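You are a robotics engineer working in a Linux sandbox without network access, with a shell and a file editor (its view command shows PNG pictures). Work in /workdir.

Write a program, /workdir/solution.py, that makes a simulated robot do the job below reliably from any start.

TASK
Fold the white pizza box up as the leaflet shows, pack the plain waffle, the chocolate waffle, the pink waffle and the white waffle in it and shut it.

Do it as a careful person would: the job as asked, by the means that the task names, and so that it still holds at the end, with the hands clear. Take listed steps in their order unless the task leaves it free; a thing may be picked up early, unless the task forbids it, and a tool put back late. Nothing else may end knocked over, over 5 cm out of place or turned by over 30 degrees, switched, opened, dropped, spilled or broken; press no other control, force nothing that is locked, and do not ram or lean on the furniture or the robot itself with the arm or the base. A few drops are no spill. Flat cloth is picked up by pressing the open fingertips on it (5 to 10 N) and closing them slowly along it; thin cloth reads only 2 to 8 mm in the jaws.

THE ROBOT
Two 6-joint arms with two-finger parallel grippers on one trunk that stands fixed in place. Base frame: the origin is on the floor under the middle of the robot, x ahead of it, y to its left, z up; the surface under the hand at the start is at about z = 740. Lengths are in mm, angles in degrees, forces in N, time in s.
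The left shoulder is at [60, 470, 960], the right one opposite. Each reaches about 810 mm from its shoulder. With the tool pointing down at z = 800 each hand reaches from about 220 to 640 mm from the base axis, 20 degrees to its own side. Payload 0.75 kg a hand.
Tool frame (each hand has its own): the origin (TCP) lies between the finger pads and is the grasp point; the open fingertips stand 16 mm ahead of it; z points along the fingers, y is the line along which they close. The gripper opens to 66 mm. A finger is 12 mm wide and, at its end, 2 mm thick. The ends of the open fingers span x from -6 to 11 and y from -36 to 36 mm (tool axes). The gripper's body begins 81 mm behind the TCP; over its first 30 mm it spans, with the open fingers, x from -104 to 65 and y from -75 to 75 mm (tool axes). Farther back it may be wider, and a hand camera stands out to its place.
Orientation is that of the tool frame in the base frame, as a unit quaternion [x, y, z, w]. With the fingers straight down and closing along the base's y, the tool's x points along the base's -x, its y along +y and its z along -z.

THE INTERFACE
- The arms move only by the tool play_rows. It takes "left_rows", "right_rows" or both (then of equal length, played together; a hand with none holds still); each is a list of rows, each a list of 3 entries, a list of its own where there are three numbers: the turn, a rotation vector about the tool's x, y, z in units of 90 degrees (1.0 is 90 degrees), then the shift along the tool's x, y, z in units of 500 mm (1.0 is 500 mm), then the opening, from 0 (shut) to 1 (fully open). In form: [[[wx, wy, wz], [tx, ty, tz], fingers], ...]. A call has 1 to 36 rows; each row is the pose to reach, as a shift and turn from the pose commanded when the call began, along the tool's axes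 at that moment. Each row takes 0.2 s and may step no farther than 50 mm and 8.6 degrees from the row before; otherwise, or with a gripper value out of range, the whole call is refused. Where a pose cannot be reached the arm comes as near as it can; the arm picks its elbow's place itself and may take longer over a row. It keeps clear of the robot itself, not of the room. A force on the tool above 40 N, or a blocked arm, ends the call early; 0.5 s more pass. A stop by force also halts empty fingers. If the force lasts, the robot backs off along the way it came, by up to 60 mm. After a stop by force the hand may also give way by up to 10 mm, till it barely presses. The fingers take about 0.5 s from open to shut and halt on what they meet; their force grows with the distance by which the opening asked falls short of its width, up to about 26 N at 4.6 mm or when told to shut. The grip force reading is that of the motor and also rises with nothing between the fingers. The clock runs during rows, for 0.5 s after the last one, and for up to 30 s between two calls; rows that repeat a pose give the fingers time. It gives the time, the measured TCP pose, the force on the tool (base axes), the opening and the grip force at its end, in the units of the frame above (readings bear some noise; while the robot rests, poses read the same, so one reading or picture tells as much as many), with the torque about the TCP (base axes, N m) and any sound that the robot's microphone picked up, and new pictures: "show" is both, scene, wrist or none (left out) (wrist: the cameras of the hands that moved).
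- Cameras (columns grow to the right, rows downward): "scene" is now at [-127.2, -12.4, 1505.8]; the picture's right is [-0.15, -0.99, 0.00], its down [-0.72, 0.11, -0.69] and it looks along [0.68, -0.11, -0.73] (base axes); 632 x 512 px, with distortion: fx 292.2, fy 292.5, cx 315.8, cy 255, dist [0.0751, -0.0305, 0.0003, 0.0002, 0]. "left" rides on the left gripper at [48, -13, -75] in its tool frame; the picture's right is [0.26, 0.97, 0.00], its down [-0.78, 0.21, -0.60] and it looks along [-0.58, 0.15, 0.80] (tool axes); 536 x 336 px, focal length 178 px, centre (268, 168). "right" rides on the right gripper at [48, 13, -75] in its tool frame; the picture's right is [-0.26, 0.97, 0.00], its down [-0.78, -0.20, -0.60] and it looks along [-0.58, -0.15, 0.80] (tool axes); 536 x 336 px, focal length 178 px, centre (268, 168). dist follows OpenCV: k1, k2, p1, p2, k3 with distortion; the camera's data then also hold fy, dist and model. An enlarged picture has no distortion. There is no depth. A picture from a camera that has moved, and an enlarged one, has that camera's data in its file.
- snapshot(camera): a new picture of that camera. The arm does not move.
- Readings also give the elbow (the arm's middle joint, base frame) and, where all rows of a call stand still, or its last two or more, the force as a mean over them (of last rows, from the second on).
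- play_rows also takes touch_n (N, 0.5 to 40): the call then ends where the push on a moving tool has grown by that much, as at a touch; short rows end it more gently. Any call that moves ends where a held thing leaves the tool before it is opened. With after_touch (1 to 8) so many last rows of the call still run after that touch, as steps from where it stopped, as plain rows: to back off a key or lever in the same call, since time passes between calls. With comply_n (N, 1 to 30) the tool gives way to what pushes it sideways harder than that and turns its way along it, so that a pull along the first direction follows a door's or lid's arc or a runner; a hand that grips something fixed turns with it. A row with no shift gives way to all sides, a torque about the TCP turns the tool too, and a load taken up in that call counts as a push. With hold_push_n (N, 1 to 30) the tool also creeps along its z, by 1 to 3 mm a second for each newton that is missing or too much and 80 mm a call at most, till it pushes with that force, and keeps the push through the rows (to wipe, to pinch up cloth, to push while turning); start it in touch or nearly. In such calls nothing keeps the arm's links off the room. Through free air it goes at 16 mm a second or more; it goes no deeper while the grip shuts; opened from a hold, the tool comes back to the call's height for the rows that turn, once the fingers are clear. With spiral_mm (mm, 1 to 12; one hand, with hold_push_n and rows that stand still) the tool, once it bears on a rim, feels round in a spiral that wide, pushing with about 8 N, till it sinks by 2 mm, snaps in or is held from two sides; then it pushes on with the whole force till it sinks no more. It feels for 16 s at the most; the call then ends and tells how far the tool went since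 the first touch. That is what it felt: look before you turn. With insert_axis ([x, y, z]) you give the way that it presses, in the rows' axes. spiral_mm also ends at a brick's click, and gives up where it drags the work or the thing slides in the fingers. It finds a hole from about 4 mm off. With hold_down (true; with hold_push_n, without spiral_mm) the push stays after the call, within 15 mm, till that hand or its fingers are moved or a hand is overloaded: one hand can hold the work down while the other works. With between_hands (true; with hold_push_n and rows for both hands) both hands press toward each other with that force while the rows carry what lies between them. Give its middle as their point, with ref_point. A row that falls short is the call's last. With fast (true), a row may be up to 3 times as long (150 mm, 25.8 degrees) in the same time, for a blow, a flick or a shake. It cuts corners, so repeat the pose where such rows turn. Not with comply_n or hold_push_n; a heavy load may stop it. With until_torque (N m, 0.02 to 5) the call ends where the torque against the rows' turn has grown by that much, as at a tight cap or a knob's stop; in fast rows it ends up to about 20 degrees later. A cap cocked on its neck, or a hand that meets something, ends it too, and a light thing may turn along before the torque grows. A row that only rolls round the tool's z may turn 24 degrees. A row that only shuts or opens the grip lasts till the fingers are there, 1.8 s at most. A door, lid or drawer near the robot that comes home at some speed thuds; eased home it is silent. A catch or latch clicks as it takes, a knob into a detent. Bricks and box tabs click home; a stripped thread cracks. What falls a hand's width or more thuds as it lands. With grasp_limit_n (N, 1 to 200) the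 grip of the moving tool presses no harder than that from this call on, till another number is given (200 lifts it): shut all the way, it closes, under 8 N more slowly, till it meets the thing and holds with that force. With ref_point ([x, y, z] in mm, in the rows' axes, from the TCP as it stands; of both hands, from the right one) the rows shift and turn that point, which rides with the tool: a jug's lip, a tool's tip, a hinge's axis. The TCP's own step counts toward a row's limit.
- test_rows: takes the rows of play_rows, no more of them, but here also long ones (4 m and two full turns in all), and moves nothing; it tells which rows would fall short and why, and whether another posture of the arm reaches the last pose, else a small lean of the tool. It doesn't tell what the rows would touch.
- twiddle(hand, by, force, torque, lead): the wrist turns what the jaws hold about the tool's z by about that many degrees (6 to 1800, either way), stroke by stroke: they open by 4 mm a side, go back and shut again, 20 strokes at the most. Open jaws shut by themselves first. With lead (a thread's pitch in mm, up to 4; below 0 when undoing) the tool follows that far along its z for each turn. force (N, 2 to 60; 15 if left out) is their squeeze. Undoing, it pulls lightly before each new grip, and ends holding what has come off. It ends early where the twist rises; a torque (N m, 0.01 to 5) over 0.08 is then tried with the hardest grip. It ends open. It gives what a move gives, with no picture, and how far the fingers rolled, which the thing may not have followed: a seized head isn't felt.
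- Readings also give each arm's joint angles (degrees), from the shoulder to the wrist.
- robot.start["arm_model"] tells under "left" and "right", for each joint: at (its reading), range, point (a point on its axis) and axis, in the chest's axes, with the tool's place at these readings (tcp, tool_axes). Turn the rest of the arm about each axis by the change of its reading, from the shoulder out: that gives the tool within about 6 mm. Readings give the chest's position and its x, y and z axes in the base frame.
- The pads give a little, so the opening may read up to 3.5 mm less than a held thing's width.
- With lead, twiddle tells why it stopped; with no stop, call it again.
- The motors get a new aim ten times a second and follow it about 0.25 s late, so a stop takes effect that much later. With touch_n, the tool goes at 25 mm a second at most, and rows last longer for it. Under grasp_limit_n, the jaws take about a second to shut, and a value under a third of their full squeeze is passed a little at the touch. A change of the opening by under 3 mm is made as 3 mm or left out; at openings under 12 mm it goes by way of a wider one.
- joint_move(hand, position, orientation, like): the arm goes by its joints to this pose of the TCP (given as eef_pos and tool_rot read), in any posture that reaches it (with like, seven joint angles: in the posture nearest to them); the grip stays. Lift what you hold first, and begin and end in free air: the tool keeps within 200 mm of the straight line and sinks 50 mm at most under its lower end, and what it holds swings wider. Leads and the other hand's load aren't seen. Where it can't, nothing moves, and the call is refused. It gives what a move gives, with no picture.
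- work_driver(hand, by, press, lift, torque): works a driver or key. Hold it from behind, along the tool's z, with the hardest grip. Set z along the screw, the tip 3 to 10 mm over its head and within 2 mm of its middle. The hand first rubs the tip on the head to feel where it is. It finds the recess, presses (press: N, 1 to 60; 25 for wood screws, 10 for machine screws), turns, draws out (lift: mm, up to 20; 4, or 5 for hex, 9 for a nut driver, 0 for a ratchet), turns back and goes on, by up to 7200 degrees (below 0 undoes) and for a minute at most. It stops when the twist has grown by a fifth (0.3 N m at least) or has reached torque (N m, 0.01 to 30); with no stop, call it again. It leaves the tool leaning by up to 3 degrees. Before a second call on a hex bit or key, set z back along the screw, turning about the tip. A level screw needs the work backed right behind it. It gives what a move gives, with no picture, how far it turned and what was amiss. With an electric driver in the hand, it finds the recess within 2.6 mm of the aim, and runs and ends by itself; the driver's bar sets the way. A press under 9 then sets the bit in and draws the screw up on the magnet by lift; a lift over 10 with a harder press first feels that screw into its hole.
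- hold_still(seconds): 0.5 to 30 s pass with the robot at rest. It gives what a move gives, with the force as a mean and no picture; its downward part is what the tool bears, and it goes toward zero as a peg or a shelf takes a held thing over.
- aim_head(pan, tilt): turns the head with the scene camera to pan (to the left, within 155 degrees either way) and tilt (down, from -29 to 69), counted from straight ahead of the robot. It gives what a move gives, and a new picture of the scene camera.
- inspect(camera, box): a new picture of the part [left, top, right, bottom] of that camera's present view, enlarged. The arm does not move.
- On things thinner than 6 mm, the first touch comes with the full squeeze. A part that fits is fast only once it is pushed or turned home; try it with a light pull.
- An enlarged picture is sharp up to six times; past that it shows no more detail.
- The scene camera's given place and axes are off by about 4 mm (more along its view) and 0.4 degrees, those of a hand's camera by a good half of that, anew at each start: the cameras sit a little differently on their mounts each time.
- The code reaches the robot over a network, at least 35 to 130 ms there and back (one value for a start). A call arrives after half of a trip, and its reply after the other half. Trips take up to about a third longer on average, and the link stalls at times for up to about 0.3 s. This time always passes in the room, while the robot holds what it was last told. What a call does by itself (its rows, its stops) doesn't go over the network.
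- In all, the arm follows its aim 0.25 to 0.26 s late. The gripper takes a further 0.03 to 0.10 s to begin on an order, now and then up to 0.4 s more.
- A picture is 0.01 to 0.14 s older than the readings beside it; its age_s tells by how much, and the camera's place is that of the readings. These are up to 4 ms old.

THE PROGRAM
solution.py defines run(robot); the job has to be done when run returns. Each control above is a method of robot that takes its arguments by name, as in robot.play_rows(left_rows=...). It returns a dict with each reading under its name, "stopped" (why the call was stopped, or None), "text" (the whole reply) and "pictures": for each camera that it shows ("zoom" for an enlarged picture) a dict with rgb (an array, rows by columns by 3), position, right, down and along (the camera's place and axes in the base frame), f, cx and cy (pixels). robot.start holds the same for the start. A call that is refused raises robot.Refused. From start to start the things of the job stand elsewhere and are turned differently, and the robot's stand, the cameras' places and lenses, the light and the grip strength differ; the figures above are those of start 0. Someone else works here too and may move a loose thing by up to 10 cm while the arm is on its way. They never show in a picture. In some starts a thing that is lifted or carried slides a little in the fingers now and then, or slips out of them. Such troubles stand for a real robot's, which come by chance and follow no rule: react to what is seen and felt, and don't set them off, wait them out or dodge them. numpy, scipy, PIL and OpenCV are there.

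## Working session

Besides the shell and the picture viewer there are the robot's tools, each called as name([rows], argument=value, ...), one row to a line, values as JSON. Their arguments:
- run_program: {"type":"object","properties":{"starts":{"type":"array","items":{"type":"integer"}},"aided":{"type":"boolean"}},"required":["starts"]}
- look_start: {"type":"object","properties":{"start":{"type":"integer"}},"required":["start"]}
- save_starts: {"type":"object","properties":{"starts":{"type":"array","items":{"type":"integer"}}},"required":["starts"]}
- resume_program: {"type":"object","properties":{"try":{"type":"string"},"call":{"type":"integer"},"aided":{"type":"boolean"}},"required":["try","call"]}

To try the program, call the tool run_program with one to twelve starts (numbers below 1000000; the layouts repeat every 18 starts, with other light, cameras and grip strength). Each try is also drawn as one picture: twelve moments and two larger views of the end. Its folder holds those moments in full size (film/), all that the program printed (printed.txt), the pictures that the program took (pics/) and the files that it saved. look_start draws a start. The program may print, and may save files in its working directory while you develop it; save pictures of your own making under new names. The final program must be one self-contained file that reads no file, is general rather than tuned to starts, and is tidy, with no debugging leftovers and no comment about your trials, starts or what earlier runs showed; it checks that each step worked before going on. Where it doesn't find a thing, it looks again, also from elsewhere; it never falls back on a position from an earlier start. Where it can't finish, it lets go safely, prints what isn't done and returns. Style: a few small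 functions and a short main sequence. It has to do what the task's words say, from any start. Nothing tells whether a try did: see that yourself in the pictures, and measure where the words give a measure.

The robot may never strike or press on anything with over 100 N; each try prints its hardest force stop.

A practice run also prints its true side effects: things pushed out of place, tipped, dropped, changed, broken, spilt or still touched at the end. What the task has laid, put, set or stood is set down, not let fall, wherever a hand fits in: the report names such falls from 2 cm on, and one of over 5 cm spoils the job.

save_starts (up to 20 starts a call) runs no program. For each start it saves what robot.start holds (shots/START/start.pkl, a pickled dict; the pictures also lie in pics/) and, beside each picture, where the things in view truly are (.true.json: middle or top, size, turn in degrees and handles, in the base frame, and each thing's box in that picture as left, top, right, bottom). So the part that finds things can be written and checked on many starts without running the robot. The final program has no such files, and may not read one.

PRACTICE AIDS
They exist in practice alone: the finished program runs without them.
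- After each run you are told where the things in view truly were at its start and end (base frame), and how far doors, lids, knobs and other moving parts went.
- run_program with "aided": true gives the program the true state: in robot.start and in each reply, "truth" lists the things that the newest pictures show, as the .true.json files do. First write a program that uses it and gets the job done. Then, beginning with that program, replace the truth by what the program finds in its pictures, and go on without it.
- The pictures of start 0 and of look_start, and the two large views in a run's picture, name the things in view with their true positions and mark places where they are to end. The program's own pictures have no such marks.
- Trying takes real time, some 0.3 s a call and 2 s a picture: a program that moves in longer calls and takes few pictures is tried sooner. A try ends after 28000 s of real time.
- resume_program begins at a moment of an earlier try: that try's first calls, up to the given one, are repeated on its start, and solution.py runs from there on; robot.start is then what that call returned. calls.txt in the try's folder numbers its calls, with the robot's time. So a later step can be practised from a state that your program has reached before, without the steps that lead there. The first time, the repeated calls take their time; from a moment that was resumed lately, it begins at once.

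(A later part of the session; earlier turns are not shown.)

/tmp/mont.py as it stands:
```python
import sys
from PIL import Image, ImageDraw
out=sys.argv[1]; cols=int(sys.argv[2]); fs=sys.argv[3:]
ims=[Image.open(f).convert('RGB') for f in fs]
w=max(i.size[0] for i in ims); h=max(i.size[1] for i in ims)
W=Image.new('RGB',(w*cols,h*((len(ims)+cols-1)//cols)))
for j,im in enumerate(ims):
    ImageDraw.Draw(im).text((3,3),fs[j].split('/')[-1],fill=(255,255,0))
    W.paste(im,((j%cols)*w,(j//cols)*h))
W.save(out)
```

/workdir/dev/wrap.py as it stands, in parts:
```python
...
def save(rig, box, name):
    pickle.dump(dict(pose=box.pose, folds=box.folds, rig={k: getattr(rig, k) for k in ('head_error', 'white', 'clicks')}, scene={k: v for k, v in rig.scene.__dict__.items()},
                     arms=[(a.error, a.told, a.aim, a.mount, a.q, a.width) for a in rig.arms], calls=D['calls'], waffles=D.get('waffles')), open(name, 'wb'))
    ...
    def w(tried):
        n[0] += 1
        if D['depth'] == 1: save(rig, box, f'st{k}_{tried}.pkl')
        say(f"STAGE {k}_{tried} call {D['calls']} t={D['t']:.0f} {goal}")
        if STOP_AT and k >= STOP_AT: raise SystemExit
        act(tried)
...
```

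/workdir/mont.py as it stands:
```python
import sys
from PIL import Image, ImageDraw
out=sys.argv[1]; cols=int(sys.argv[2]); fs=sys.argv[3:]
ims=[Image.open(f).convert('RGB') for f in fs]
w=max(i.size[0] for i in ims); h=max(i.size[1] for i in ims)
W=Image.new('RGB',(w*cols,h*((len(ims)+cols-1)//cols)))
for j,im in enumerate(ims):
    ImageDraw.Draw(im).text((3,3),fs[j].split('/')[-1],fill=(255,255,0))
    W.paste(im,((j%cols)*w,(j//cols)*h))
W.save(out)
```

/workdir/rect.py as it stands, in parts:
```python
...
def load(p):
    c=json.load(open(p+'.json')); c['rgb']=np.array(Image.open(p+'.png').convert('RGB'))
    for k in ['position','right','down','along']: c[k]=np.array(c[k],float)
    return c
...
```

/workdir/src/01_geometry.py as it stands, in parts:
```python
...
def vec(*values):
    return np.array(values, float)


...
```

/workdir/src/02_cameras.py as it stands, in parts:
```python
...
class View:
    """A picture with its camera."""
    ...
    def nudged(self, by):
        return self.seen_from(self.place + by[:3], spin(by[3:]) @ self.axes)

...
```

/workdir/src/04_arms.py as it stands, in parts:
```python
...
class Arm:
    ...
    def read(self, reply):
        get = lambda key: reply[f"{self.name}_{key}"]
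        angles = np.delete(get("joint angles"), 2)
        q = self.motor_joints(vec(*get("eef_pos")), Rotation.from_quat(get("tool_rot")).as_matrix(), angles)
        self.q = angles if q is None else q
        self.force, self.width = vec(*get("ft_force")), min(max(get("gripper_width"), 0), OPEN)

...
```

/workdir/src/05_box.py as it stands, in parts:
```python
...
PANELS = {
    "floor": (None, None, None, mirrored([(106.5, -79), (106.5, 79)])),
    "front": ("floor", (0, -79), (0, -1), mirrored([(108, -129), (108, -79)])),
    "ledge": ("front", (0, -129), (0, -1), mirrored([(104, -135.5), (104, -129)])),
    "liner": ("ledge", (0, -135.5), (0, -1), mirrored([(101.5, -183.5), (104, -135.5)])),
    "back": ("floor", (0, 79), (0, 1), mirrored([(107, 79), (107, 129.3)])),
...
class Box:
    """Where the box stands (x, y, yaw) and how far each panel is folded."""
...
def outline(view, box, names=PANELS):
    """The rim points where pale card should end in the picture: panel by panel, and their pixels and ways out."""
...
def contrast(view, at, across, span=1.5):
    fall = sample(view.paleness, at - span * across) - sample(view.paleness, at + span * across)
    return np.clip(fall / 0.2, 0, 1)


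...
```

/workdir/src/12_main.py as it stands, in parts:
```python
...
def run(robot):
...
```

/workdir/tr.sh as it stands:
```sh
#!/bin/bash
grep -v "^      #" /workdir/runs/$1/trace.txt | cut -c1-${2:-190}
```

```bash
cd /workdir && for s in 16 7 0 13; do echo == $s; ./tr.sh 054_start$s 150 | sed -n '/get the liner/,$p' | grep -v "pinch_up\|wide" | cut -c1-130 | head -14; done; sed -n '/STAGE.*_0.*lock the front/,/LOOK/p' runs/054_start16/trace.txt | grep "^      #" | cut -c1-120 | grep -v "park\|press"
```

```text
== 16
STAGE 13_0 call 319 t=616 get the liner off the table
  LOOK #332 0.93 [418.7 113.2 180.9] rs=89 rfe=91 rbe=88 ls=90 lfe=90 lbe=87 | off [ 5.7  1.2 -0.1] 
STAGE 13_1 call 332 t=644 get the liner off the table
  LOOK #345 0.88 [413.9 113.9 181.5] liner=37 rs=89 rfe=90 rbe=87 ls=90 lfe=89 lbe=87 | off [ 5.9  0.9 -0.5] 
STAGE 14_0 call 345 t=672 lock the front wall
    cost easiest roll_over 0 ['left', 0, -1]
    cost roll_over <lambda> 11 ['.']
  TROUBLE Trouble the front wall has not rolled over @ roll_over
  LOOK #382 0.92 [412.9 112.3 181.4] rs=89 rfe=90 rbe=87 ls=90 lfe=89 lbe=87 | off [5.9 0.3 0.4] 
STAGE 14_1 call 382 t=728 lock the front wall
    cost easiest roll_over 0 ['left', 0, -1]
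    cost roll_over <lambda> 11 ['.']
  TROUBLE Trouble the front wall has not rolled over @ roll_over
  LOOK #418 0.93 [411.8 110.7 181.3] rs=89 rfe=90 rbe=87 ls=90 lfe=89 lbe=87 | off [5.8 0.7 0.3] 
== 7
STAGE 13_0 call 285 t=523 get the liner off the table
  LOOK #298 0.92 [391.8  23.4 359.4] liner=14 rs=88 rfe=88 rbe=86 ls=86 lfe=90 lbe=91 | off [-3.2 -9.6 -0.6] 
STAGE 14_0 call 298 t=550 lock the front wall
    cost easiest roll_over 2 ['right', 0, 1]
    cost roll_over <lambda> 11 ['.']
  TROUBLE Trouble the front wall has not rolled over @ roll_over
  LOOK #335 0.72 [391.1  24.7 359.6] front=52 ledge=42 liner=37 rs=89 rfe=92 rbe=86 ls=88 lfe=93 lbe=91 | off [-2.9 -9.3 -0.4] 
STAGE 14_1 call 335 t=604 lock the front wall
    cost easiest roll_over 2 ['right', 0, 1]
    cost roll_over <lambda> 11 ['.']
  TROUBLE Trouble the card has jammed @ roll_over>carry
  LOOK #366 0.87 [389.5  27.2 359.7] front=44 ledge=61 liner=29 rs=88 rfe=87 rbe=86 ls=88 lfe=91 lbe=91 | off [-2.5 -9.8 -0.3] 
STAGE 14_2 call 366 t=657 lock the front wall
    cost easiest roll_over 3 ['right', 0, 1]
== 0
STAGE 13_0 call 354 t=675 get the liner off the table
  LOOK #366 0.83 [420.7 127.  180.2] liner=15 rs=122 rfe=80 rbe=93 ls=90 lfe=87 lbe=88 | off [-1.3  3.   0.2] 
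STAGE 14_0 call 366 t=700 lock the front wall
    cost easiest roll_over 0 ['left', 0, -1]
    cost roll_over <lambda> 11 ['.']
  TROUBLE Trouble the front wall has not rolled over @ roll_over
  LOOK #402 0.68 [420.4 126.  180. ] front=53 ledge=42 liner=61 rs=129 rfe=80 rbe=93 ls=90 lfe=87 lbe=88 | off [-1.6  3.   0. ] 
STAGE 14_1 call 402 t=753 lock the front wall
    cost easiest roll_over 0 ['left', 0, -1]
    cost roll_over <lambda> 11 ['.']
   STOP #421 ['carry', 'roll_over'] stopped in row 4 (left hand): the force on the tool passed its limit at 40 N (the readings are
  TROUBLE Trouble stopped in row 4 (left hand): the force on the tool passed its limit at 40 N (the readings are from after the st
  LOOK #433 0.74 [421.1 108.8 179.9] front=42 ledge=42 liner=52 rs=122 rfe=79 rbe=92 ls=90 lfe=87 lbe=88 | off [-1.9  2.8 -0.1] 
STAGE 14_2 call 433 t=804 lock the front wall
== 13
STAGE 13_0 call 361 t=693 get the liner off the table
  LOOK #373 0.85 [421.9 112.5 180.3] liner=3 rs=88 rfe=91 rbe=91 ls=91 lfe=88 lbe=86 | off [-6.1 -4.5  0.3] 
STAGE 13_1 call 373 t=718 get the liner off the table
  LOOK #385 0.85 [423.3 106.5 180.3] liner=10 rs=88 rfe=91 rbe=91 ls=91 lfe=88 lbe=85 | off [-6.7 -4.5  0.3] 
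STAGE 13_2 call 385 t=743 get the liner off the table
  LOOK #397 0.85 [425.5 101.9 180.3] liner=19 rs=88 rfe=91 rbe=91 ls=91 lfe=88 lbe=85 | off [-6.5 -5.1  0.3] 
STAGE 14_0 call 397 t=768 lock the front wall
    cost easiest roll_over 0 ['left', 0, -1]
    cost roll_over <lambda> 12 ['.']
  TROUBLE Trouble the front wall has not rolled over @ roll_over
  LOOK #434 0.70 [425.  100.5 180. ] front=56 ledge=28 liner=75 rs=88 rfe=90 rbe=92 ls=92 lfe=85 lbe=85 | off [-6.  -4.5  0. ] 
STAGE 14_1 call 434 t=822 lock the front wall
    cost easiest roll_over 0 ['left', 0, -1]
    cost roll_over <lambda> 11 ['.']
      #346 676s joint come_down<roll_over R tip[390.8  37.2 869.7] F[-4. -4.  1.] w0.0 
      #347 679s play_ come_down<roll_over R tip[414.5  94.2 752.2] F[-5. -6.  3.] w0.0 
      #348 680s play_ come_down<roll_over R tip[414.5  94.7 744.4] F[-3. -4.  3.] w0.0 
      #352 686s joint come_down<roll_over L tip[361.8 336.2 867. ] F[2. 1. 2.] w64.6 
      #353 689s play_ come_down<roll_over L tip[407.4 300.5 751.6] F[-4.  1.  3.] w0.0 
      #354 690s play_ come_down<roll_over L tip[407.9 300.9 742.8] F[-4. -0.  4.] w0.0 
      #355 691s play_ carry<roll_over L tip[408.3 289.5 750.7] F[ 4. -2. -5.] w0.0 
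      #356 693s play_ carry<roll_over L tip[406.6 280.7 775.4] F[ 2. -1. -5.] w0.0 
      #357 694s play_ carry<roll_over L tip[411.3 261.5 801.4] F[-0.  0. -4.] w0.0 
      #358 695s play_ carry<roll_over L tip[410.6 238.  817.6] F[-0.  1. -4.] w0.0 
      #359 696s play_ carry<roll_over L tip[411.7 213.4 825.7] F[-3.  2. -0.] w0.0 
      #360 698s play_ carry<roll_over L tip[410.3 196.4 818.9] F[-5.  2.  1.] w12.9 
      #361 699s play_ carry<roll_over L tip[411.6 196.3 805.1] F[-5.  2.  2.] w46.9 
      #362 700s play_ carry<roll_over L tip[410.6 189.3 796.5] F[-3.  2.  1.] w50.0 
      #363 702s play_ carry<roll_over L tip[412.2 183.2 788.8] F[-5.  3.  1.] w46.9 
      #364 703s play_ carry<roll_over L tip[412.5 183.2 780.2] F[-5.  4.  1.] w43.9 
      #365 705s play_ carry<roll_over L tip[414.  184.  771.2] F[-6.  4.  2.] w35.7 
      #366 706s play_ carry<roll_over L tip[413.5 182.  766.5] F[-5.  5.  1.] w30.6 
      #367 707s play_ carry<roll_over L tip[413.9 182.1 761.7] F[-5.  4.  2.] w22.8 
      #368 709s play_ carry<roll_over L tip[410.1 179.  756.8] F[ 1. -1.  1.] w14.6 
      #369 710s play_ carry<roll_over L tip[411.1 184.3 753.9] F[-1.  1.  2.] w14.6 
      #370 711s play_ roll_over<achieve L tip[412.1 187.2 753.2] F[-3.  2.  2.] w14.6 
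      #371 712s play_ roll_over<achieve L tip[411.8 187.8 753. ] F[-4.  3.  1.] w0.0 
      #372 713s play_ let_go<let_go L tip[411.9 187.8 753. ] F[-4.  3.  1.] w0.0 
      #373 714s play_ let_go<let_go L tip[412.  187.7 753. ] F[-3.  3.  1.] w0.0 
      #374 715s play_ let_go<let_go L tip[411.6 188.4 782.5] F[-1. -0. -4.] w0.0 
      #375 718s play_ rise<let_go L tip[382.2 227.9 888.2] F[ 5. -5. -1.] w0.0 
      #376 719s play_ let_go<let_go R tip[414.   93.2 744.9] F[ 3.  3. -3.] w0.0 
      #377 720s play_ let_go<let_go R tip[414.2  93.4 745.4] F[ 3.  3. -5.] w0.0 
      #378 722s play_ let_go<let_go R tip[413.6  72.3 764.9] F[ 6.  7. -4.] w0.0 
      #379 724s play_ rise<let_go R tip[393.4  25.9 869.8] F[ 6.  5. -2.] w0.0 
      #382 728s inspe sighting<sighting 
```

```bash
cd /workdir && for s in 7 0 13; do echo == $s; sed -n '/STAGE.*_0.*lock the front/,/LOOK/p' runs/054_start$s/trace.txt | grep "^      #" | grep  "carry\|roll_over<ach\|inspe" | cut -c7-120; done; ls runs/054_start16/pics | tail -30 | head -12
```

```text
== 7
#308 569s play_ carry<roll_over R tip[ 392.9 -158.1  751.1] F[-0. -5. -3.] w0.0 
#309 570s play_ carry<roll_over R tip[ 393.4 -147.2  776.2] F[-2. -5. -3.] w0.0 
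#310 571s play_ carry<roll_over R tip[ 393.6 -128.3  800.6] F[ 0. -4. -3.] w0.0 
#311 572s play_ carry<roll_over R tip[ 389.3 -100.2  816.7] F[-2. -4. -1.] w0.0 
#312 574s play_ carry<roll_over R tip[386.9 -73.4 824.4] F[-4. -6.  2.] w0.0 
#313 575s play_ carry<roll_over R tip[387.1 -53.8 821.6] F[-5. -7.  3.] w12.9 
#314 576s play_ carry<roll_over R tip[388.  -54.4 808.9] F[-5. -6.  6.] w46.9 
#315 578s play_ carry<roll_over R tip[387.9 -47.7 799. ] F[-6. -5.  6.] w50.0 
#316 579s play_ carry<roll_over R tip[388.2 -43.3 788.5] F[-5. -6.  6.] w47.3 
#317 580s play_ carry<roll_over R tip[389.2 -42.4 778.6] F[-6. -6.  6.] w44.2 
#318 581s play_ carry<roll_over R tip[391.1 -40.9 773.6] F[-6. -5.  8.] w36.0 
#319 583s play_ carry<roll_over R tip[391.9 -41.3 768.8] F[-7. -4.  7.] w30.9 
#320 584s play_ carry<roll_over R tip[393.8 -45.  762. ] F[-6. -4.  6.] w22.8 
#321 586s play_ carry<roll_over R tip[393.9 -46.1 761.8] F[6. 8. 2.] w19.0 
#322 587s play_ carry<roll_over R tip[393.9 -46.4 761.8] F[-1. -1. 13.] w18.7 
#323 588s play_ roll_over<achieve R tip[393.9 -46.4 761.7] F[-1. -4.  8.] w18.4 
#324 589s play_ roll_over<achieve R tip[393.9 -46.4 761.8] F[ 2.  1. 11.] w18.4 
#335 604s inspe sighting<sighting 
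== 0
#375 718s play_ carry<roll_over L tip[418.2 304.6 750.3] F[ 5.  1. -5.] w0.0 
#376 719s play_ carry<roll_over L tip[421.  295.7 775. ] F[ 2.  3. -4.] w0.0 
#377 720s play_ carry<roll_over L tip[421.3 277.9 801.1] F[-1.  4. -4.] w0.0 
#378 721s play_ carry<roll_over L tip[421.8 254.5 817.4] F[0. 3. 0.] w0.0 
#379 722s play_ carry<roll_over L tip[421.3 224.8 826.8] F[-1.  3. -2.] w0.0 
#380 724s play_ carry<roll_over L tip[420.4 205.3 823.7] F[-4.  3.  4.] w13.0 
#381 725s play_ carry<roll_over L tip[419.7 204.5 807.6] F[-5.  3.  8.] w47.2 
#382 726s play_ carry<roll_over L tip[419.8 198.  797.8] F[-5.  3.  7.] w50.6 
#383 727s play_ carry<roll_over L tip[419.8 194.1 790. ] F[-4.  2.  6.] w48.1 
#384 728s play_ carry<roll_over L tip[419.4 193.8 779.1] F[-3.  2.  6.] w42.8 
#385 730s play_ carry<roll_over L tip[420.2 194.1 773.4] F[-5.  3.  8.] w36.5 
#386 731s play_ carry<roll_over L tip[421.9 192.  767.5] F[-6.  1.  7.] w30.4 
#387 732s play_ carry<roll_over L tip[422.1 194.4 761.1] F[-4.  1.  6.] w22.9 
#388 733s play_ carry<roll_over L tip[422.3 195.  760.7] F[ 0.  0. 20.] w20.2 
#389 735s play_ carry<roll_over L tip[422.4 195.1 760.7] F[-0.  0. 25.] w20.2 
#390 735s play_ roll_over<achieve L tip[422.4 195.1 760.7] F[-1. -1. 18.] w20.2 
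#391 736s play_ roll_over<achieve L tip[422.4 195.1 760.7] F[-1. -0. 18.] w20.0 
#402 753s inspe sighting<sighting 
== 13
#407 786s play_ carry<roll_over L tip[424.  279.3 750.3] F[ 4.  0. -4.] w0.0 
#408 788s play_ carry<roll_over L tip[423.7 270.2 774. ] F[ 4.  0. -7.] w0.0 
#409 789s play_ carry<roll_over L tip[424.  250.  799.1] F[-2.  1. -6.] w0.0 
#410 790s play_ carry<roll_over L tip[427.8 227.2 819.3] F[1. 2. 0.] w0.0 
#411 791s play_ carry<roll_over L tip[426.7 201.8 826.8] F[-1.  4. -1.] w0.0 
#412 793s play_ carry<roll_over L tip[425.6 181.5 823.6] F[-3.  3.  5.] w13.0 
#413 794s play_ carry<roll_over L tip[424.5 181.7 808.7] F[-4.  3.  7.] w47.6 
#414 795s play_ carry<roll_over L tip[424.5 175.3 798.2] F[-5.  4.  7.] w50.5 
#415 796s play_ carry<roll_over L tip[424.5 171.5 788.7] F[-5.  4.  7.] w47.6 
#416 798s play_ carry<roll_over L tip[425.6 167.8 780.3] F[-4.  3.  6.] w41.8 
#417 799s play_ carry<roll_over L tip[425.7 167.5 771.5] F[-4.  2.  5.] w36.2 
#418 801s play_ carry<roll_over L tip[425.3 167.  767.2] F[-4.  3.  7.] w30.2 
#419 802s play_ carry<roll_over L tip[425.8 170.4 762.7] F[-5.  3.  7.] w22.9 
#420 804s play_ carry<roll_over L tip[426.5 171.  761.9] F[-2.  3. 20.] w20.6 
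#421 805s play_ carry<roll_over L tip[426.5 171.1 761.9] F[-1.  2. 22.] w20.6 
#422 806s play_ roll_over<achieve L tip[426.5 171.3 761.9] F[-6.  3. 19.] w20.3 
#423 806s play_ roll_over<achieve L tip[426.5 171.3 761.9] F[-6.  5. 18.] w20.3 
#434 822s inspe sighting<sighting 
200_zoom.json
200_zoom.png
227_zoom.json
227_zoom.png
237_zoom.json
237_zoom.png
264_zoom.json
264_zoom.png
291_zoom.json
291_zoom.png
300_zoom.json
300_zoom.png
```

```bash
cd /workdir && grep -l "roll" dev/e1[5-9].py dev/e2*.py; sed -n '/def roll/,/^def run/p' dev/e17.py | head -60; cat dev/e21.py | head -60; ls runs/034_start16 runs/042_start16 | head -30
```

```text
dev/e15.py
dev/e17.py
dev/e18.py
dev/e23.py
dev/e24.py
dev/e25.py


def tuck(rig, box, name, length, spots):
    lift(rig, box, name, [0, 15, -15], length); look(rig, box, **{name: range(0, 40, 4)})
    sweep(rig, box, name, [0, 20, -20], (5, 48, 90, 170), (length + 2.5, length - 4.5, length - 7, length - 10), spots, dwell=2)
    look(rig, box, **{name: range(20, 120, 4)})


def run(robot):
    rig, box = begin(robot, '042_start16', 'state.pkl')
    box.folds.update(front=90, ledge=80, liner=100)
    try:
        rise(rig, rig.right); rig.move(rig.right, (rig.right.aim[0] - 100 * Y,)); rise(rig, rig.left)
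        look(rig, box)
        tow(rig, box, 'right side', vec(435, 160, 180)); look(rig, box)
        tuck(rig, box, 'right wing', 42, [(0, 200), (0, 170), (-30, 200)]); end(rig, box, 's0.pkl')
        tow(rig, box, 'left side', vec(385, 140, 180)); look(rig, box)
        tuck(rig, box, 'left wing', 42, [(0, 200), (0, 170), (30, 200)])
        tuck(rig, box, 'flap', 41, [(0, 200), (0, 170), (30, 200)])
    finally:
        end(rig, box)
runs/034_start16:
calls.txt
film
film.png
log.pkl
pics
printed.txt
s0.pkl
s1.pkl
solution.py
state.pkl

runs/042_start16:
calls.txt
film
film.png
log.pkl
pics
printed.txt
solution.py
state.pkl
```

```bash
cd /workdir && grep -n "^def " runs/034_start16/solution.py | tail -14; sed -n '/^ROLL/,/^def run/p' runs/034_start16/solution.py | head -50; sed -n '/^def run/,$p' runs/042_start16/solution.py | head -50; tail -32 runs/034_start16/printed.txt | cut -c1-170
```

```text
972:def save_state(rig, pose, name='state.pkl', **extra):
975:def resume(robot, path):
990:def peek(rig, pose, tag='', at=(0, 0, 20), half=170):
994:def relook(rig, arm, pose):
1002:def closeup(rig, arm, point, half=22):
1009:def sync(rig, box, tag=''):
1018:def begin(robot, path, name='state.pkl'):
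1021:def end(rig, box, name='state.pkl'):
1023:def follow(rig, arm, poses, every=0, **k):
1029:def folded(folds): return ' '.join(f"{''.join(w[0] for w in k.split()) if ' ' in k else k}={v:.0f}" for k,v in folds.items() if abs(v)>1.5)
1030:def compare(rig, box, share):
1036:def side_up(rig, box, side, s, dwell):
1043:def ears_in(rig, box, side, s):
1050:def run(robot):
ROLL = np.array([(0, -9, 2, 20, 52, 40, 0, 0, 0), (2, -7, 2, 20, 42, 40, 0, 0, 0), (6, 10, 5, 26, 40, 40, 0, 0, 0.7),
                 (12, 40, 10, 38, 38, 35, 0, 0, 1.5), (17, 65, 13, 46, 37, 30, 0, 30, 2.5), (22, 80, 17, 58, 36, 25, 66, 20, 3.5),
                 (27, 86, 22, 75, 36, 18, 66, 8, 4.5), (33, 88, 40, 90, 37, 8, 66, 1, 7), (39, 89, 70, 90, 38, 0, 66, 0, 4),
                 (42, 90, 84, 90, 39, 0, 66, 0, 0)])


def roll_front(rig, box):
    """One finger carries the liner up and over; the other comes down outside the front wall; then both pinch."""
    course = np.column_stack([np.interp(np.arange(ROLL[-1, 0] + 1), ROLL[:, 0], part) for part in ROLL.T[1:]])

    def steps(aside, finger):
        for front, ledge, liner, reach, lean, widest, gap, push in course:
            stage = Box(box.pose, front=front, ledge=ledge, liner=liner)
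            tip, inward = stage.point((0, -135.5 - reach, -1), "liner"), box.way(Y)
            R = turn(inward, aside) @ turn(box.way(X), lean) @ attitude(-UP, finger * inward)
            width = ((tip - box.point((0, -80.5, 0))) @ inward + gap) / polar(lean)[0]
            width = np.clip(width, 0, widest)
            tip[2] = max(tip[2], TABLE + CARD + droop(R))
            yield tip - R @ fingertip(finger, width), R, width, push * stage.way(UP, "liner")
    card = box.rims()
    arm, *stance = easiest(product(rig.arms, range(-30, 31, 10), (-1, 1)),
                           lambda arm, *c: abs(c[0]) + awkwardness(arm, list(steps(*c))[::3]))
    path, other = list(steps(*stance)), rig.other(arm)
    cost, pinning = pin(other, box, "floor", [(0, 20), (0, 40), (0, 60)], bulk_along(arm, path[:-6]))
    print('   pin cost', cost)
    hold(rig, other, pinning)
    come_down(rig, arm, *path[0][:2], 0)
    carry(rig, arm, path, 8)
    rig.move(arm, (None, None, 0, FREE), (), (), (), grasp_limit_n=200)
    rig.glance(arm); truth(rig, f'pinch w {arm.width}')
    rig.move(arm, (None, None, 30), ())
    rig.glance(arm); truth(rig, f'open')
    rise(rig, arm)
    rise(rig, other)
    box.folds.update({"front": 90, "ledge": 90, "liner": 90, "left side": 90, "right side": 90})


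import pickle
np.set_printoptions(precision=1, suppress=True, linewidth=200)
LOG = []; KNOWN = {}
_call = Rig.call
def _logged(self, control, **a):
    r = _call(self, control, **a)
    LOG.append((control, {m.name: (m.q, m.error.copy(), m.aim, m.told) for m in self.arms}, r))
    if r.get('stopped'): print('   STOP', len(LOG), r['stopped'])
    for line in r.get('text','').split('\n'):
        if any(w in line for w in ('sound', 'click', 'thud', 'reach', 'heard', 'microphone')): print('   TEXT', len(LOG), line[:200])
    return r
Rig.call = _logged
SHORT = {'right side': 'Rs', 'left side': 'Ls', 'right front ear': 'RFe', 'left front ear': 'LFe', 'right back ear': 'RBe', 'left back ear': 'LBe', 'front wall': 'fw', 'wall top': 'top', 'inner wall': 'iw', 'back wall': 'bw', 'lid': 'lid', 'right lid wing': 'Rw', 'left lid wing': 'Lw', 'lid flap': 'flap'}
def run(robot):
    rig, box = begin(robot, '041_start16', 'state.pkl')
    arm, other = rig.left, rig.right
    def see(tag):
        rig.glance(arm); T = {t['name'].replace('white pizza box', '').strip(): t for t in rig.reply.get('truth', [])}
        print('  ', tag, [T[k]['now'] for k in ('front wall', 'wall top', 'inner wall') if k in T], f'w {arm.width} F {other.force} tip {box.frame()[0].T @ (other.tip() - box.frame()[1])}')
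    def do(a, *w, **k):
        for n in range(4):
            stop = rig.move(a, *w, **k)
            if not stop or 'force' in stop: return stop
    def tabs():
        closeup(rig, arm, box.point((59, -72, 3)), 28)
    try:
        p = other.aim[0]
        see('start'); print(other.aim[3])
        do(arm, (None, None, 11), (), ()); see('11')
        for f in (27, 30, 33):
            if do(other, (None, None, None, -f * UP), (), pace=2): break
            see(f'push {f}')
        tabs()
        for w in (0, 12, 0, 12):
            do(arm, (None, None, w), (), ()); see(f'width {w}')
        tabs()
        do(other, (None, None, None, FREE), ()); see('free')
        do(other, (p + 20 * UP,), ()); see('off')
        do(arm, (None, None, 20), ()); see('20')
        do(arm, (None, None, 40), ()); see('40')
    finally:
        end(rig, box)
   T 234 21 lag [ 2. -1. -0.] w 0/0 F [-4. -7.  2.] RBe=138 Rs=82 (428, 117, 741, 179, 0)
   T 238 30 lag [ 2. -0.  1.] w 0/0 F [-2. -5.  0.] RBe=164 Rs=76 (427, 117, 741, 179, 0)
   LOOK 286 0.88 [433.3 118.2 179.5] rs=75 rfe=88 rbe=91 ls=89 lfe=101 lbe=86 | off [6.3 1.2 0.5] 
   easiest 0 ['.', 0, 0, -1]
   grip 1.7
   LOOK 295 0.78 [419.9 120.6 180.2] rs=79 rfe=90 rbe=91 ls=89 lfe=101 lbe=86 | off [5.9 0.6 0.2] 
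   easiest 0 ['.', 0, 0, 1]
   lift liner w 42.8 True
   T 261  iw=43 top=5 LFe=86 Rs=85 (415, 120, 742, -180, 0)
   LOOK 307 0.88 [420.4 120.1 180.4] liner=19 rs=84 rfe=88 rbe=91 ls=89 lfe=100 lbe=85 | off [5.4 1.1 0.4] 
STATE s1.pkl at call 307
   easiest 0 ['.', 0, -1]
   pin cost 12.316628592115451
   T 275 3 lag [ 2. -1.  1.] w 0/0 F [ 5. -1. -5.] iw=19 top=1 fw=2 RBe=91 (414, 119, 741, -180, 0)
   T 277 6 lag [ 0. -2.  2.] w 0/0 F [ 0.  1. -6.] iw=27 top=5 fw=9 (414, 118, 741, -180, 0)
   T 279 9 lag [1. 0. 1.] w 0/0 F [-3.  3. -6.] iw=36 top=10 fw=21 
   T 281 12 lag [-2. -1. -2.] w 0/0 F [-1.  2.  0.] fw=39 
   T 283 15 lag [-2. -0. -3.] w 0/0 F [-2.  4. -0.] fw=57 LFe=87 
   T 285 18 lag [ 0.  2. -2.] w 13/13 F [-4.  5.  5.] iw=33 top=9 fw=78 LFe=89 RFe=88 Ls=88 
   T 287 21 lag [ 1.  4. -1.] w 48/47 F [-4.  3.  7.] iw=36 top=10 fw=90 LFe=90 RFe=90 
   T 289 24 lag [1. 1. 1.] w 51/49 F [-6.  4.  6.] top=16 iw=56 RFe=91 
   T 291 27 lag [ 1. -3.  2.] w 48/46 F [-6.  3.  6.] iw=79 
   T 293 30 lag [-1. -3.  2.] w 42/43 F [-6.  3.  7.] iw=103 
   T 295 33 lag [-0. -2.  2.] w 35/36 F [-5.  2.  5.] top=15 iw=120 fw=89 RFe=90 
   T 297 36 lag [-1.  1. -2.] w 31/30 F [-4.  2.  6.] iw=126 fw=90 Rs=86 
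   T 299 39 lag [-1.  3. -6.] w 24/23 F [-6.  4. 10.] iw=127 top=25 
   T 301 42 lag [-2.  3. -4.] w 16/15 F [ 0.  2. 12.] iw=123 top=45 Rs=87 
   T 303 45 lag [-1.  2. -1.] w 15/15 F [ 2. -2.  8.] top=47 
   T 305 pinch w 8.2 fw=91 iw=122 top=58 Ls=89 Rs=88 
   T 307 open iw=116 fw=89 top=44 
   LOOK 354 0.69 [419.9 119.4 180.3] front=89 ledge=90 liner=94 rs=93 rfe=88 rbe=92 ls=89 lfe=96 lbe=86 | off [5.9 0.4 0.3] 
STATE state.pkl at call 354
```

```bash
cd /workdir && ls runs/054_start16/pics | grep png | tr '\n' ' '; python3 mont.py /tmp/m.png 2 runs/054_start16/pics/33[0-4]_zoom.png runs/054_start16/pics/34[3-7]_zoom.png runs/054_start0/pics/36[4-8]_zoom.png runs/054_start3/pics/23[0-1]_zoom.png; python3 -c "
from PIL import Image; print(Image.open('/tmp/m.png').size)"; ./tr.sh 054_start0 | grep "LOOK" | sed -n '14,22p'
```

```text
000_left.png 000_right.png 000_scene.png 003_scene.png 004_zoom.png 005_zoom.png 008_left.png 012_left.png 015_left.png 019_left.png 023_left.png 027_left.png 029_zoom.png 033_right.png 036_right.png 040_right.png 044_right.png 048_right.png 051_right.png 054_zoom.png 055_zoom.png 071_zoom.png 088_zoom.png 117_zoom.png 127_zoom.png 142_zoom.png 157_zoom.png 172_zoom.png 186_zoom.png 200_zoom.png 227_zoom.png 237_zoom.png 264_zoom.png 291_zoom.png 300_zoom.png 328_zoom.png 354_zoom.png 364_zoom.png 378_zoom.png 391_zoom.png 430_zoom.png 467_zoom.png 505_zoom.png 543_zoom.png   LOOK #192 0.69 [309.5 116.9 190.8] rs=88 ls=22 | off [-1.5  1.9 -0.2] 
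  LOOK #216 0.57 [310.  115.4 190.3] rs=88 ls=89 | off [-1.   1.4  0.3] 
  LOOK #218 wide 0.60 [310.3 115.5 190.3] rs=88 ls=90 | off [-0.7  1.5  0.3] 
  LOOK #219 0.58 [309.9 115.3 190.3] rs=88 ls=89 | off [-1.1  1.3  0.3] 
  LOOK #221 wide 0.61 [310.3 114.2 190.4] rs=88 ls=90 | off [-0.7  0.2  0.4] 
  LOOK #222 0.54 [310.1 113.9 190.4] rs=89 ls=90 | off [-0.9 -0.1  0.4] 
  LOOK #224 wide 0.64 [309.7 116.7 190.3] rs=88 ls=90 | off [-1.3  2.7  0.3] 
  LOOK #225 0.63 [309.7 116.4 190.2] rs=88 ls=89 | off [-1.3  2.4  0.2] 
  LOOK #234 0.72 [384.8 125.4 180.3] rs=88 ls=90 | off [-1.2  2.4  0.3] Traceback (most recent call last):
  File "/workdir/mont.py", line 4, in <module>
    ims=[Image.open(f).convert('RGB') for f in fs]
         ~~~~~~~~~~^^^
    fp = builtins.open(filename, "rb")
FileNotFoundError: [Errno 2] No such file or directory: 'runs/054_start16/pics/33[0-4]_zoom.png'
Traceback (most recent call last):
  File "<string>", line 2, in <module>
    from PIL import Image; print(Image.open('/tmp/m.png').size)
                                 ~~~~~~~~~~^^^^^^^^^^^^^^
FileNotFoundError: [Errno 2] No such file or directory: '/tmp/m.png'
```

View /tmp/m.png

```text
The path /tmp/m.png does not exist. Please provide a valid path.
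```

```bash
cd /workdir && ls runs/054_start0/pics | grep zoom.png | tr '\n' ' ' | cut -c200-; ls runs/054_start3/pics | grep zoom.png | tail -7 | tr '\n' ' '; python3 mont.py /tmp/m.png 2 runs/054_start16/pics/378_zoom.png runs/054_start16/pics/391_zoom.png $(ls runs/054_start0/pics/*zoom.png | tail -5 | head -1)  $(ls runs/054_start3/pics/*zoom.png | tail -7 | head -1); python3 -c "
from PIL import Image; print(Image.open('/tmp/m.png').size)"
```

```text
zoom.png 254_zoom.png 256_zoom.png 257_zoom.png 259_zoom.png 260_zoom.png 262_zoom.png 263_zoom.png 273_zoom.png 299_zoom.png 326_zoom.png 335_zoom.png 363_zoom.png 390_zoom.png 399_zoom.png 412_zoom.png 449_zoom.png 482_zoom.png 520_zoom.png 557_zoom.png 
268_zoom.png 270_zoom.png 271_zoom.png 273_zoom.png 274_zoom.png 276_zoom.png 277_zoom.png (1264, 1022)
```

View /tmp/m.png

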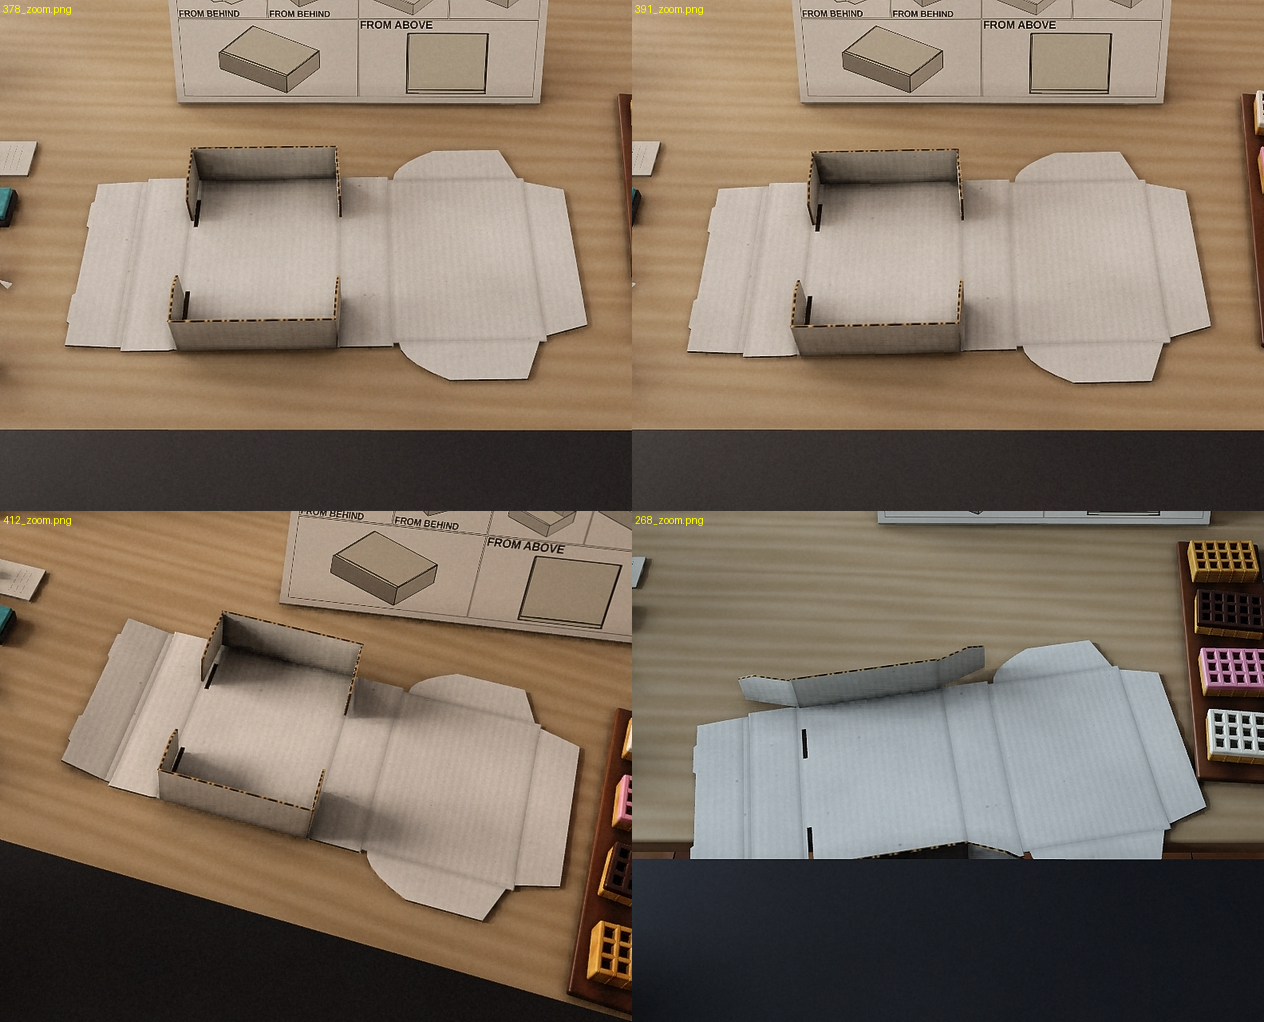

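```bash
cd /workdir && cat > looks.py <<'EOF'
"""Offline replay of sightings: python3 looks.py run..."""
import sys, pickle, re, json, glob, time, numpy as np
from PIL import Image
exec(''.join(open(f).read() for f in sorted(glob.glob('/workdir/src/*.py'))))
np.set_printoptions(precision=1, suppress=True, linewidth=200)
short = lambda k: ''.join(w[0] for w in k.split()) if ' ' in k else k
LONG = {short(k): k for k in PANELS}
def folded(f): return ' '.join(f"{short(k)}={v:.0f}" for k, v in f.items() if abs(v) > 1.5)
def picture(f):
    j = json.load(open(f[:-3] + 'json')); j['rgb'] = np.array(Image.open(f).convert('RGB')); return j
def dataset(run):
    d = f'/workdir/runs/{run}/'; S = pickle.load(open(sorted(glob.glob(d + 'st*.pkl'))[0], 'rb'))
    NUM = pickle.load(open(d + 'num.pkl', 'rb')); zooms = dict(zip([n[0] for n in NUM if n[1] == 'inspect'], sorted(glob.glob(d + 'pics/*_zoom.png'), key=lambda f: int(f.split('/')[-1][:-9]))))
    scenes = dict(zip([n[0] for n in NUM if n[1] == 'aim_head'], sorted(glob.glob(d + 'pics/*_scene.png'))[1:]))
    goal, out, skip = '', [], False
    for l in open(d + 'trace.txt'):
        m = re.match(r'STAGE \S+ call \d+ t=\d+ (.*)', l)
        if m: goal, skip = m.group(1), False
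        m = re.match(r'  LOOK #(\d+) (wide )?(\S+) \[(.*?)\] (.*)\| off (.*)', l)
        if m and not skip:
            k = int(m.group(1)); axes = View(picture(scenes[max(c for c in scenes if c < k)])).axes
            view = View(picture(zooms[k])).nudged((S['rig']['head_error'] @ axes.T).ravel())
            folds = {LONG[a]: float(b) for a, b in (x.split('=') for x in m.group(5).split())}
            out.append(dict(call=k, goal=goal, view=view, old=Box(vec(*map(float, m.group(4).split())), **folds), share=float(m.group(3)), off=m.group(6), file=zooms[k])); skip = bool(goal)
    return out
def overlay(view, box, name):
    im = np.ascontiguousarray(cv2.resize(view.rgb, None, fx=2, fy=2)); _, _, at, across = outline(view, box)
    for p, c in zip(at, contrast(view, at, across, 2)): cv2.circle(im, (int(2 * p[0] + .5), int(2 * p[1] + .5)), 1, (0, 255, 0) if c > .5 else (255, 0, 0), -1)
    Image.fromarray(im).save(name)
EOF
python3 - <<'EOF'
exec(open('/workdir/looks.py').read())
D = dataset('054_start0')
for d in D[10:22]: print(d['call'], d['goal'], d['share'], folded(d['old'].folds), d['off'], d['file'][-12:])
EOF
```

```text
154 get the left side off the table 0.8 rs=88 [-1.7  1.9 -0.3]  185_zoom.png
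166 get the left side off the table 0.76 rs=88 ls=2 [-1.5  1.9  0.5]  198_zoom.png
179 get the left side off the table 0.61 rs=88 [-1.3  1.6 -0.2]  213_zoom.png
192 get the left side off the table 0.69 rs=88 ls=22 [-1.5  1.9 -0.2]  227_zoom.png
216 fold the left side 0.57 rs=88 ls=89 [-1.   1.4  0.3]  254_zoom.png
234 move the box 0.72 rs=88 ls=90 [-1.2  2.4  0.3]  273_zoom.png
259 fold the left front ear 0.77 rs=88 ls=81 lfe=87 [-0.9  3.4  0.3]  299_zoom.png
284 fold the left back ear 0.83 rs=88 ls=80 lfe=87 lbe=88 [-1.9  3.2  0.2]  326_zoom.png
293 move the box 0.82 rs=88 ls=90 lfe=87 lbe=89 [-1.7  2.8  0. ]  335_zoom.png
319 fold the right front ear 0.86 rs=79 rfe=91 ls=90 lfe=87 lbe=89 [-1.8  3.2 -0. ]  363_zoom.png
345 fold the right back ear 0.92 rs=78 rfe=91 rbe=91 ls=90 lfe=87 lbe=89 [-1.2  2.6 -0. ]  390_zoom.png
354 move the box 0.84 rs=111 rfe=84 rbe=92 ls=90 lfe=87 lbe=89 [-1.9  3.4  0.2]  399_zoom.png
```

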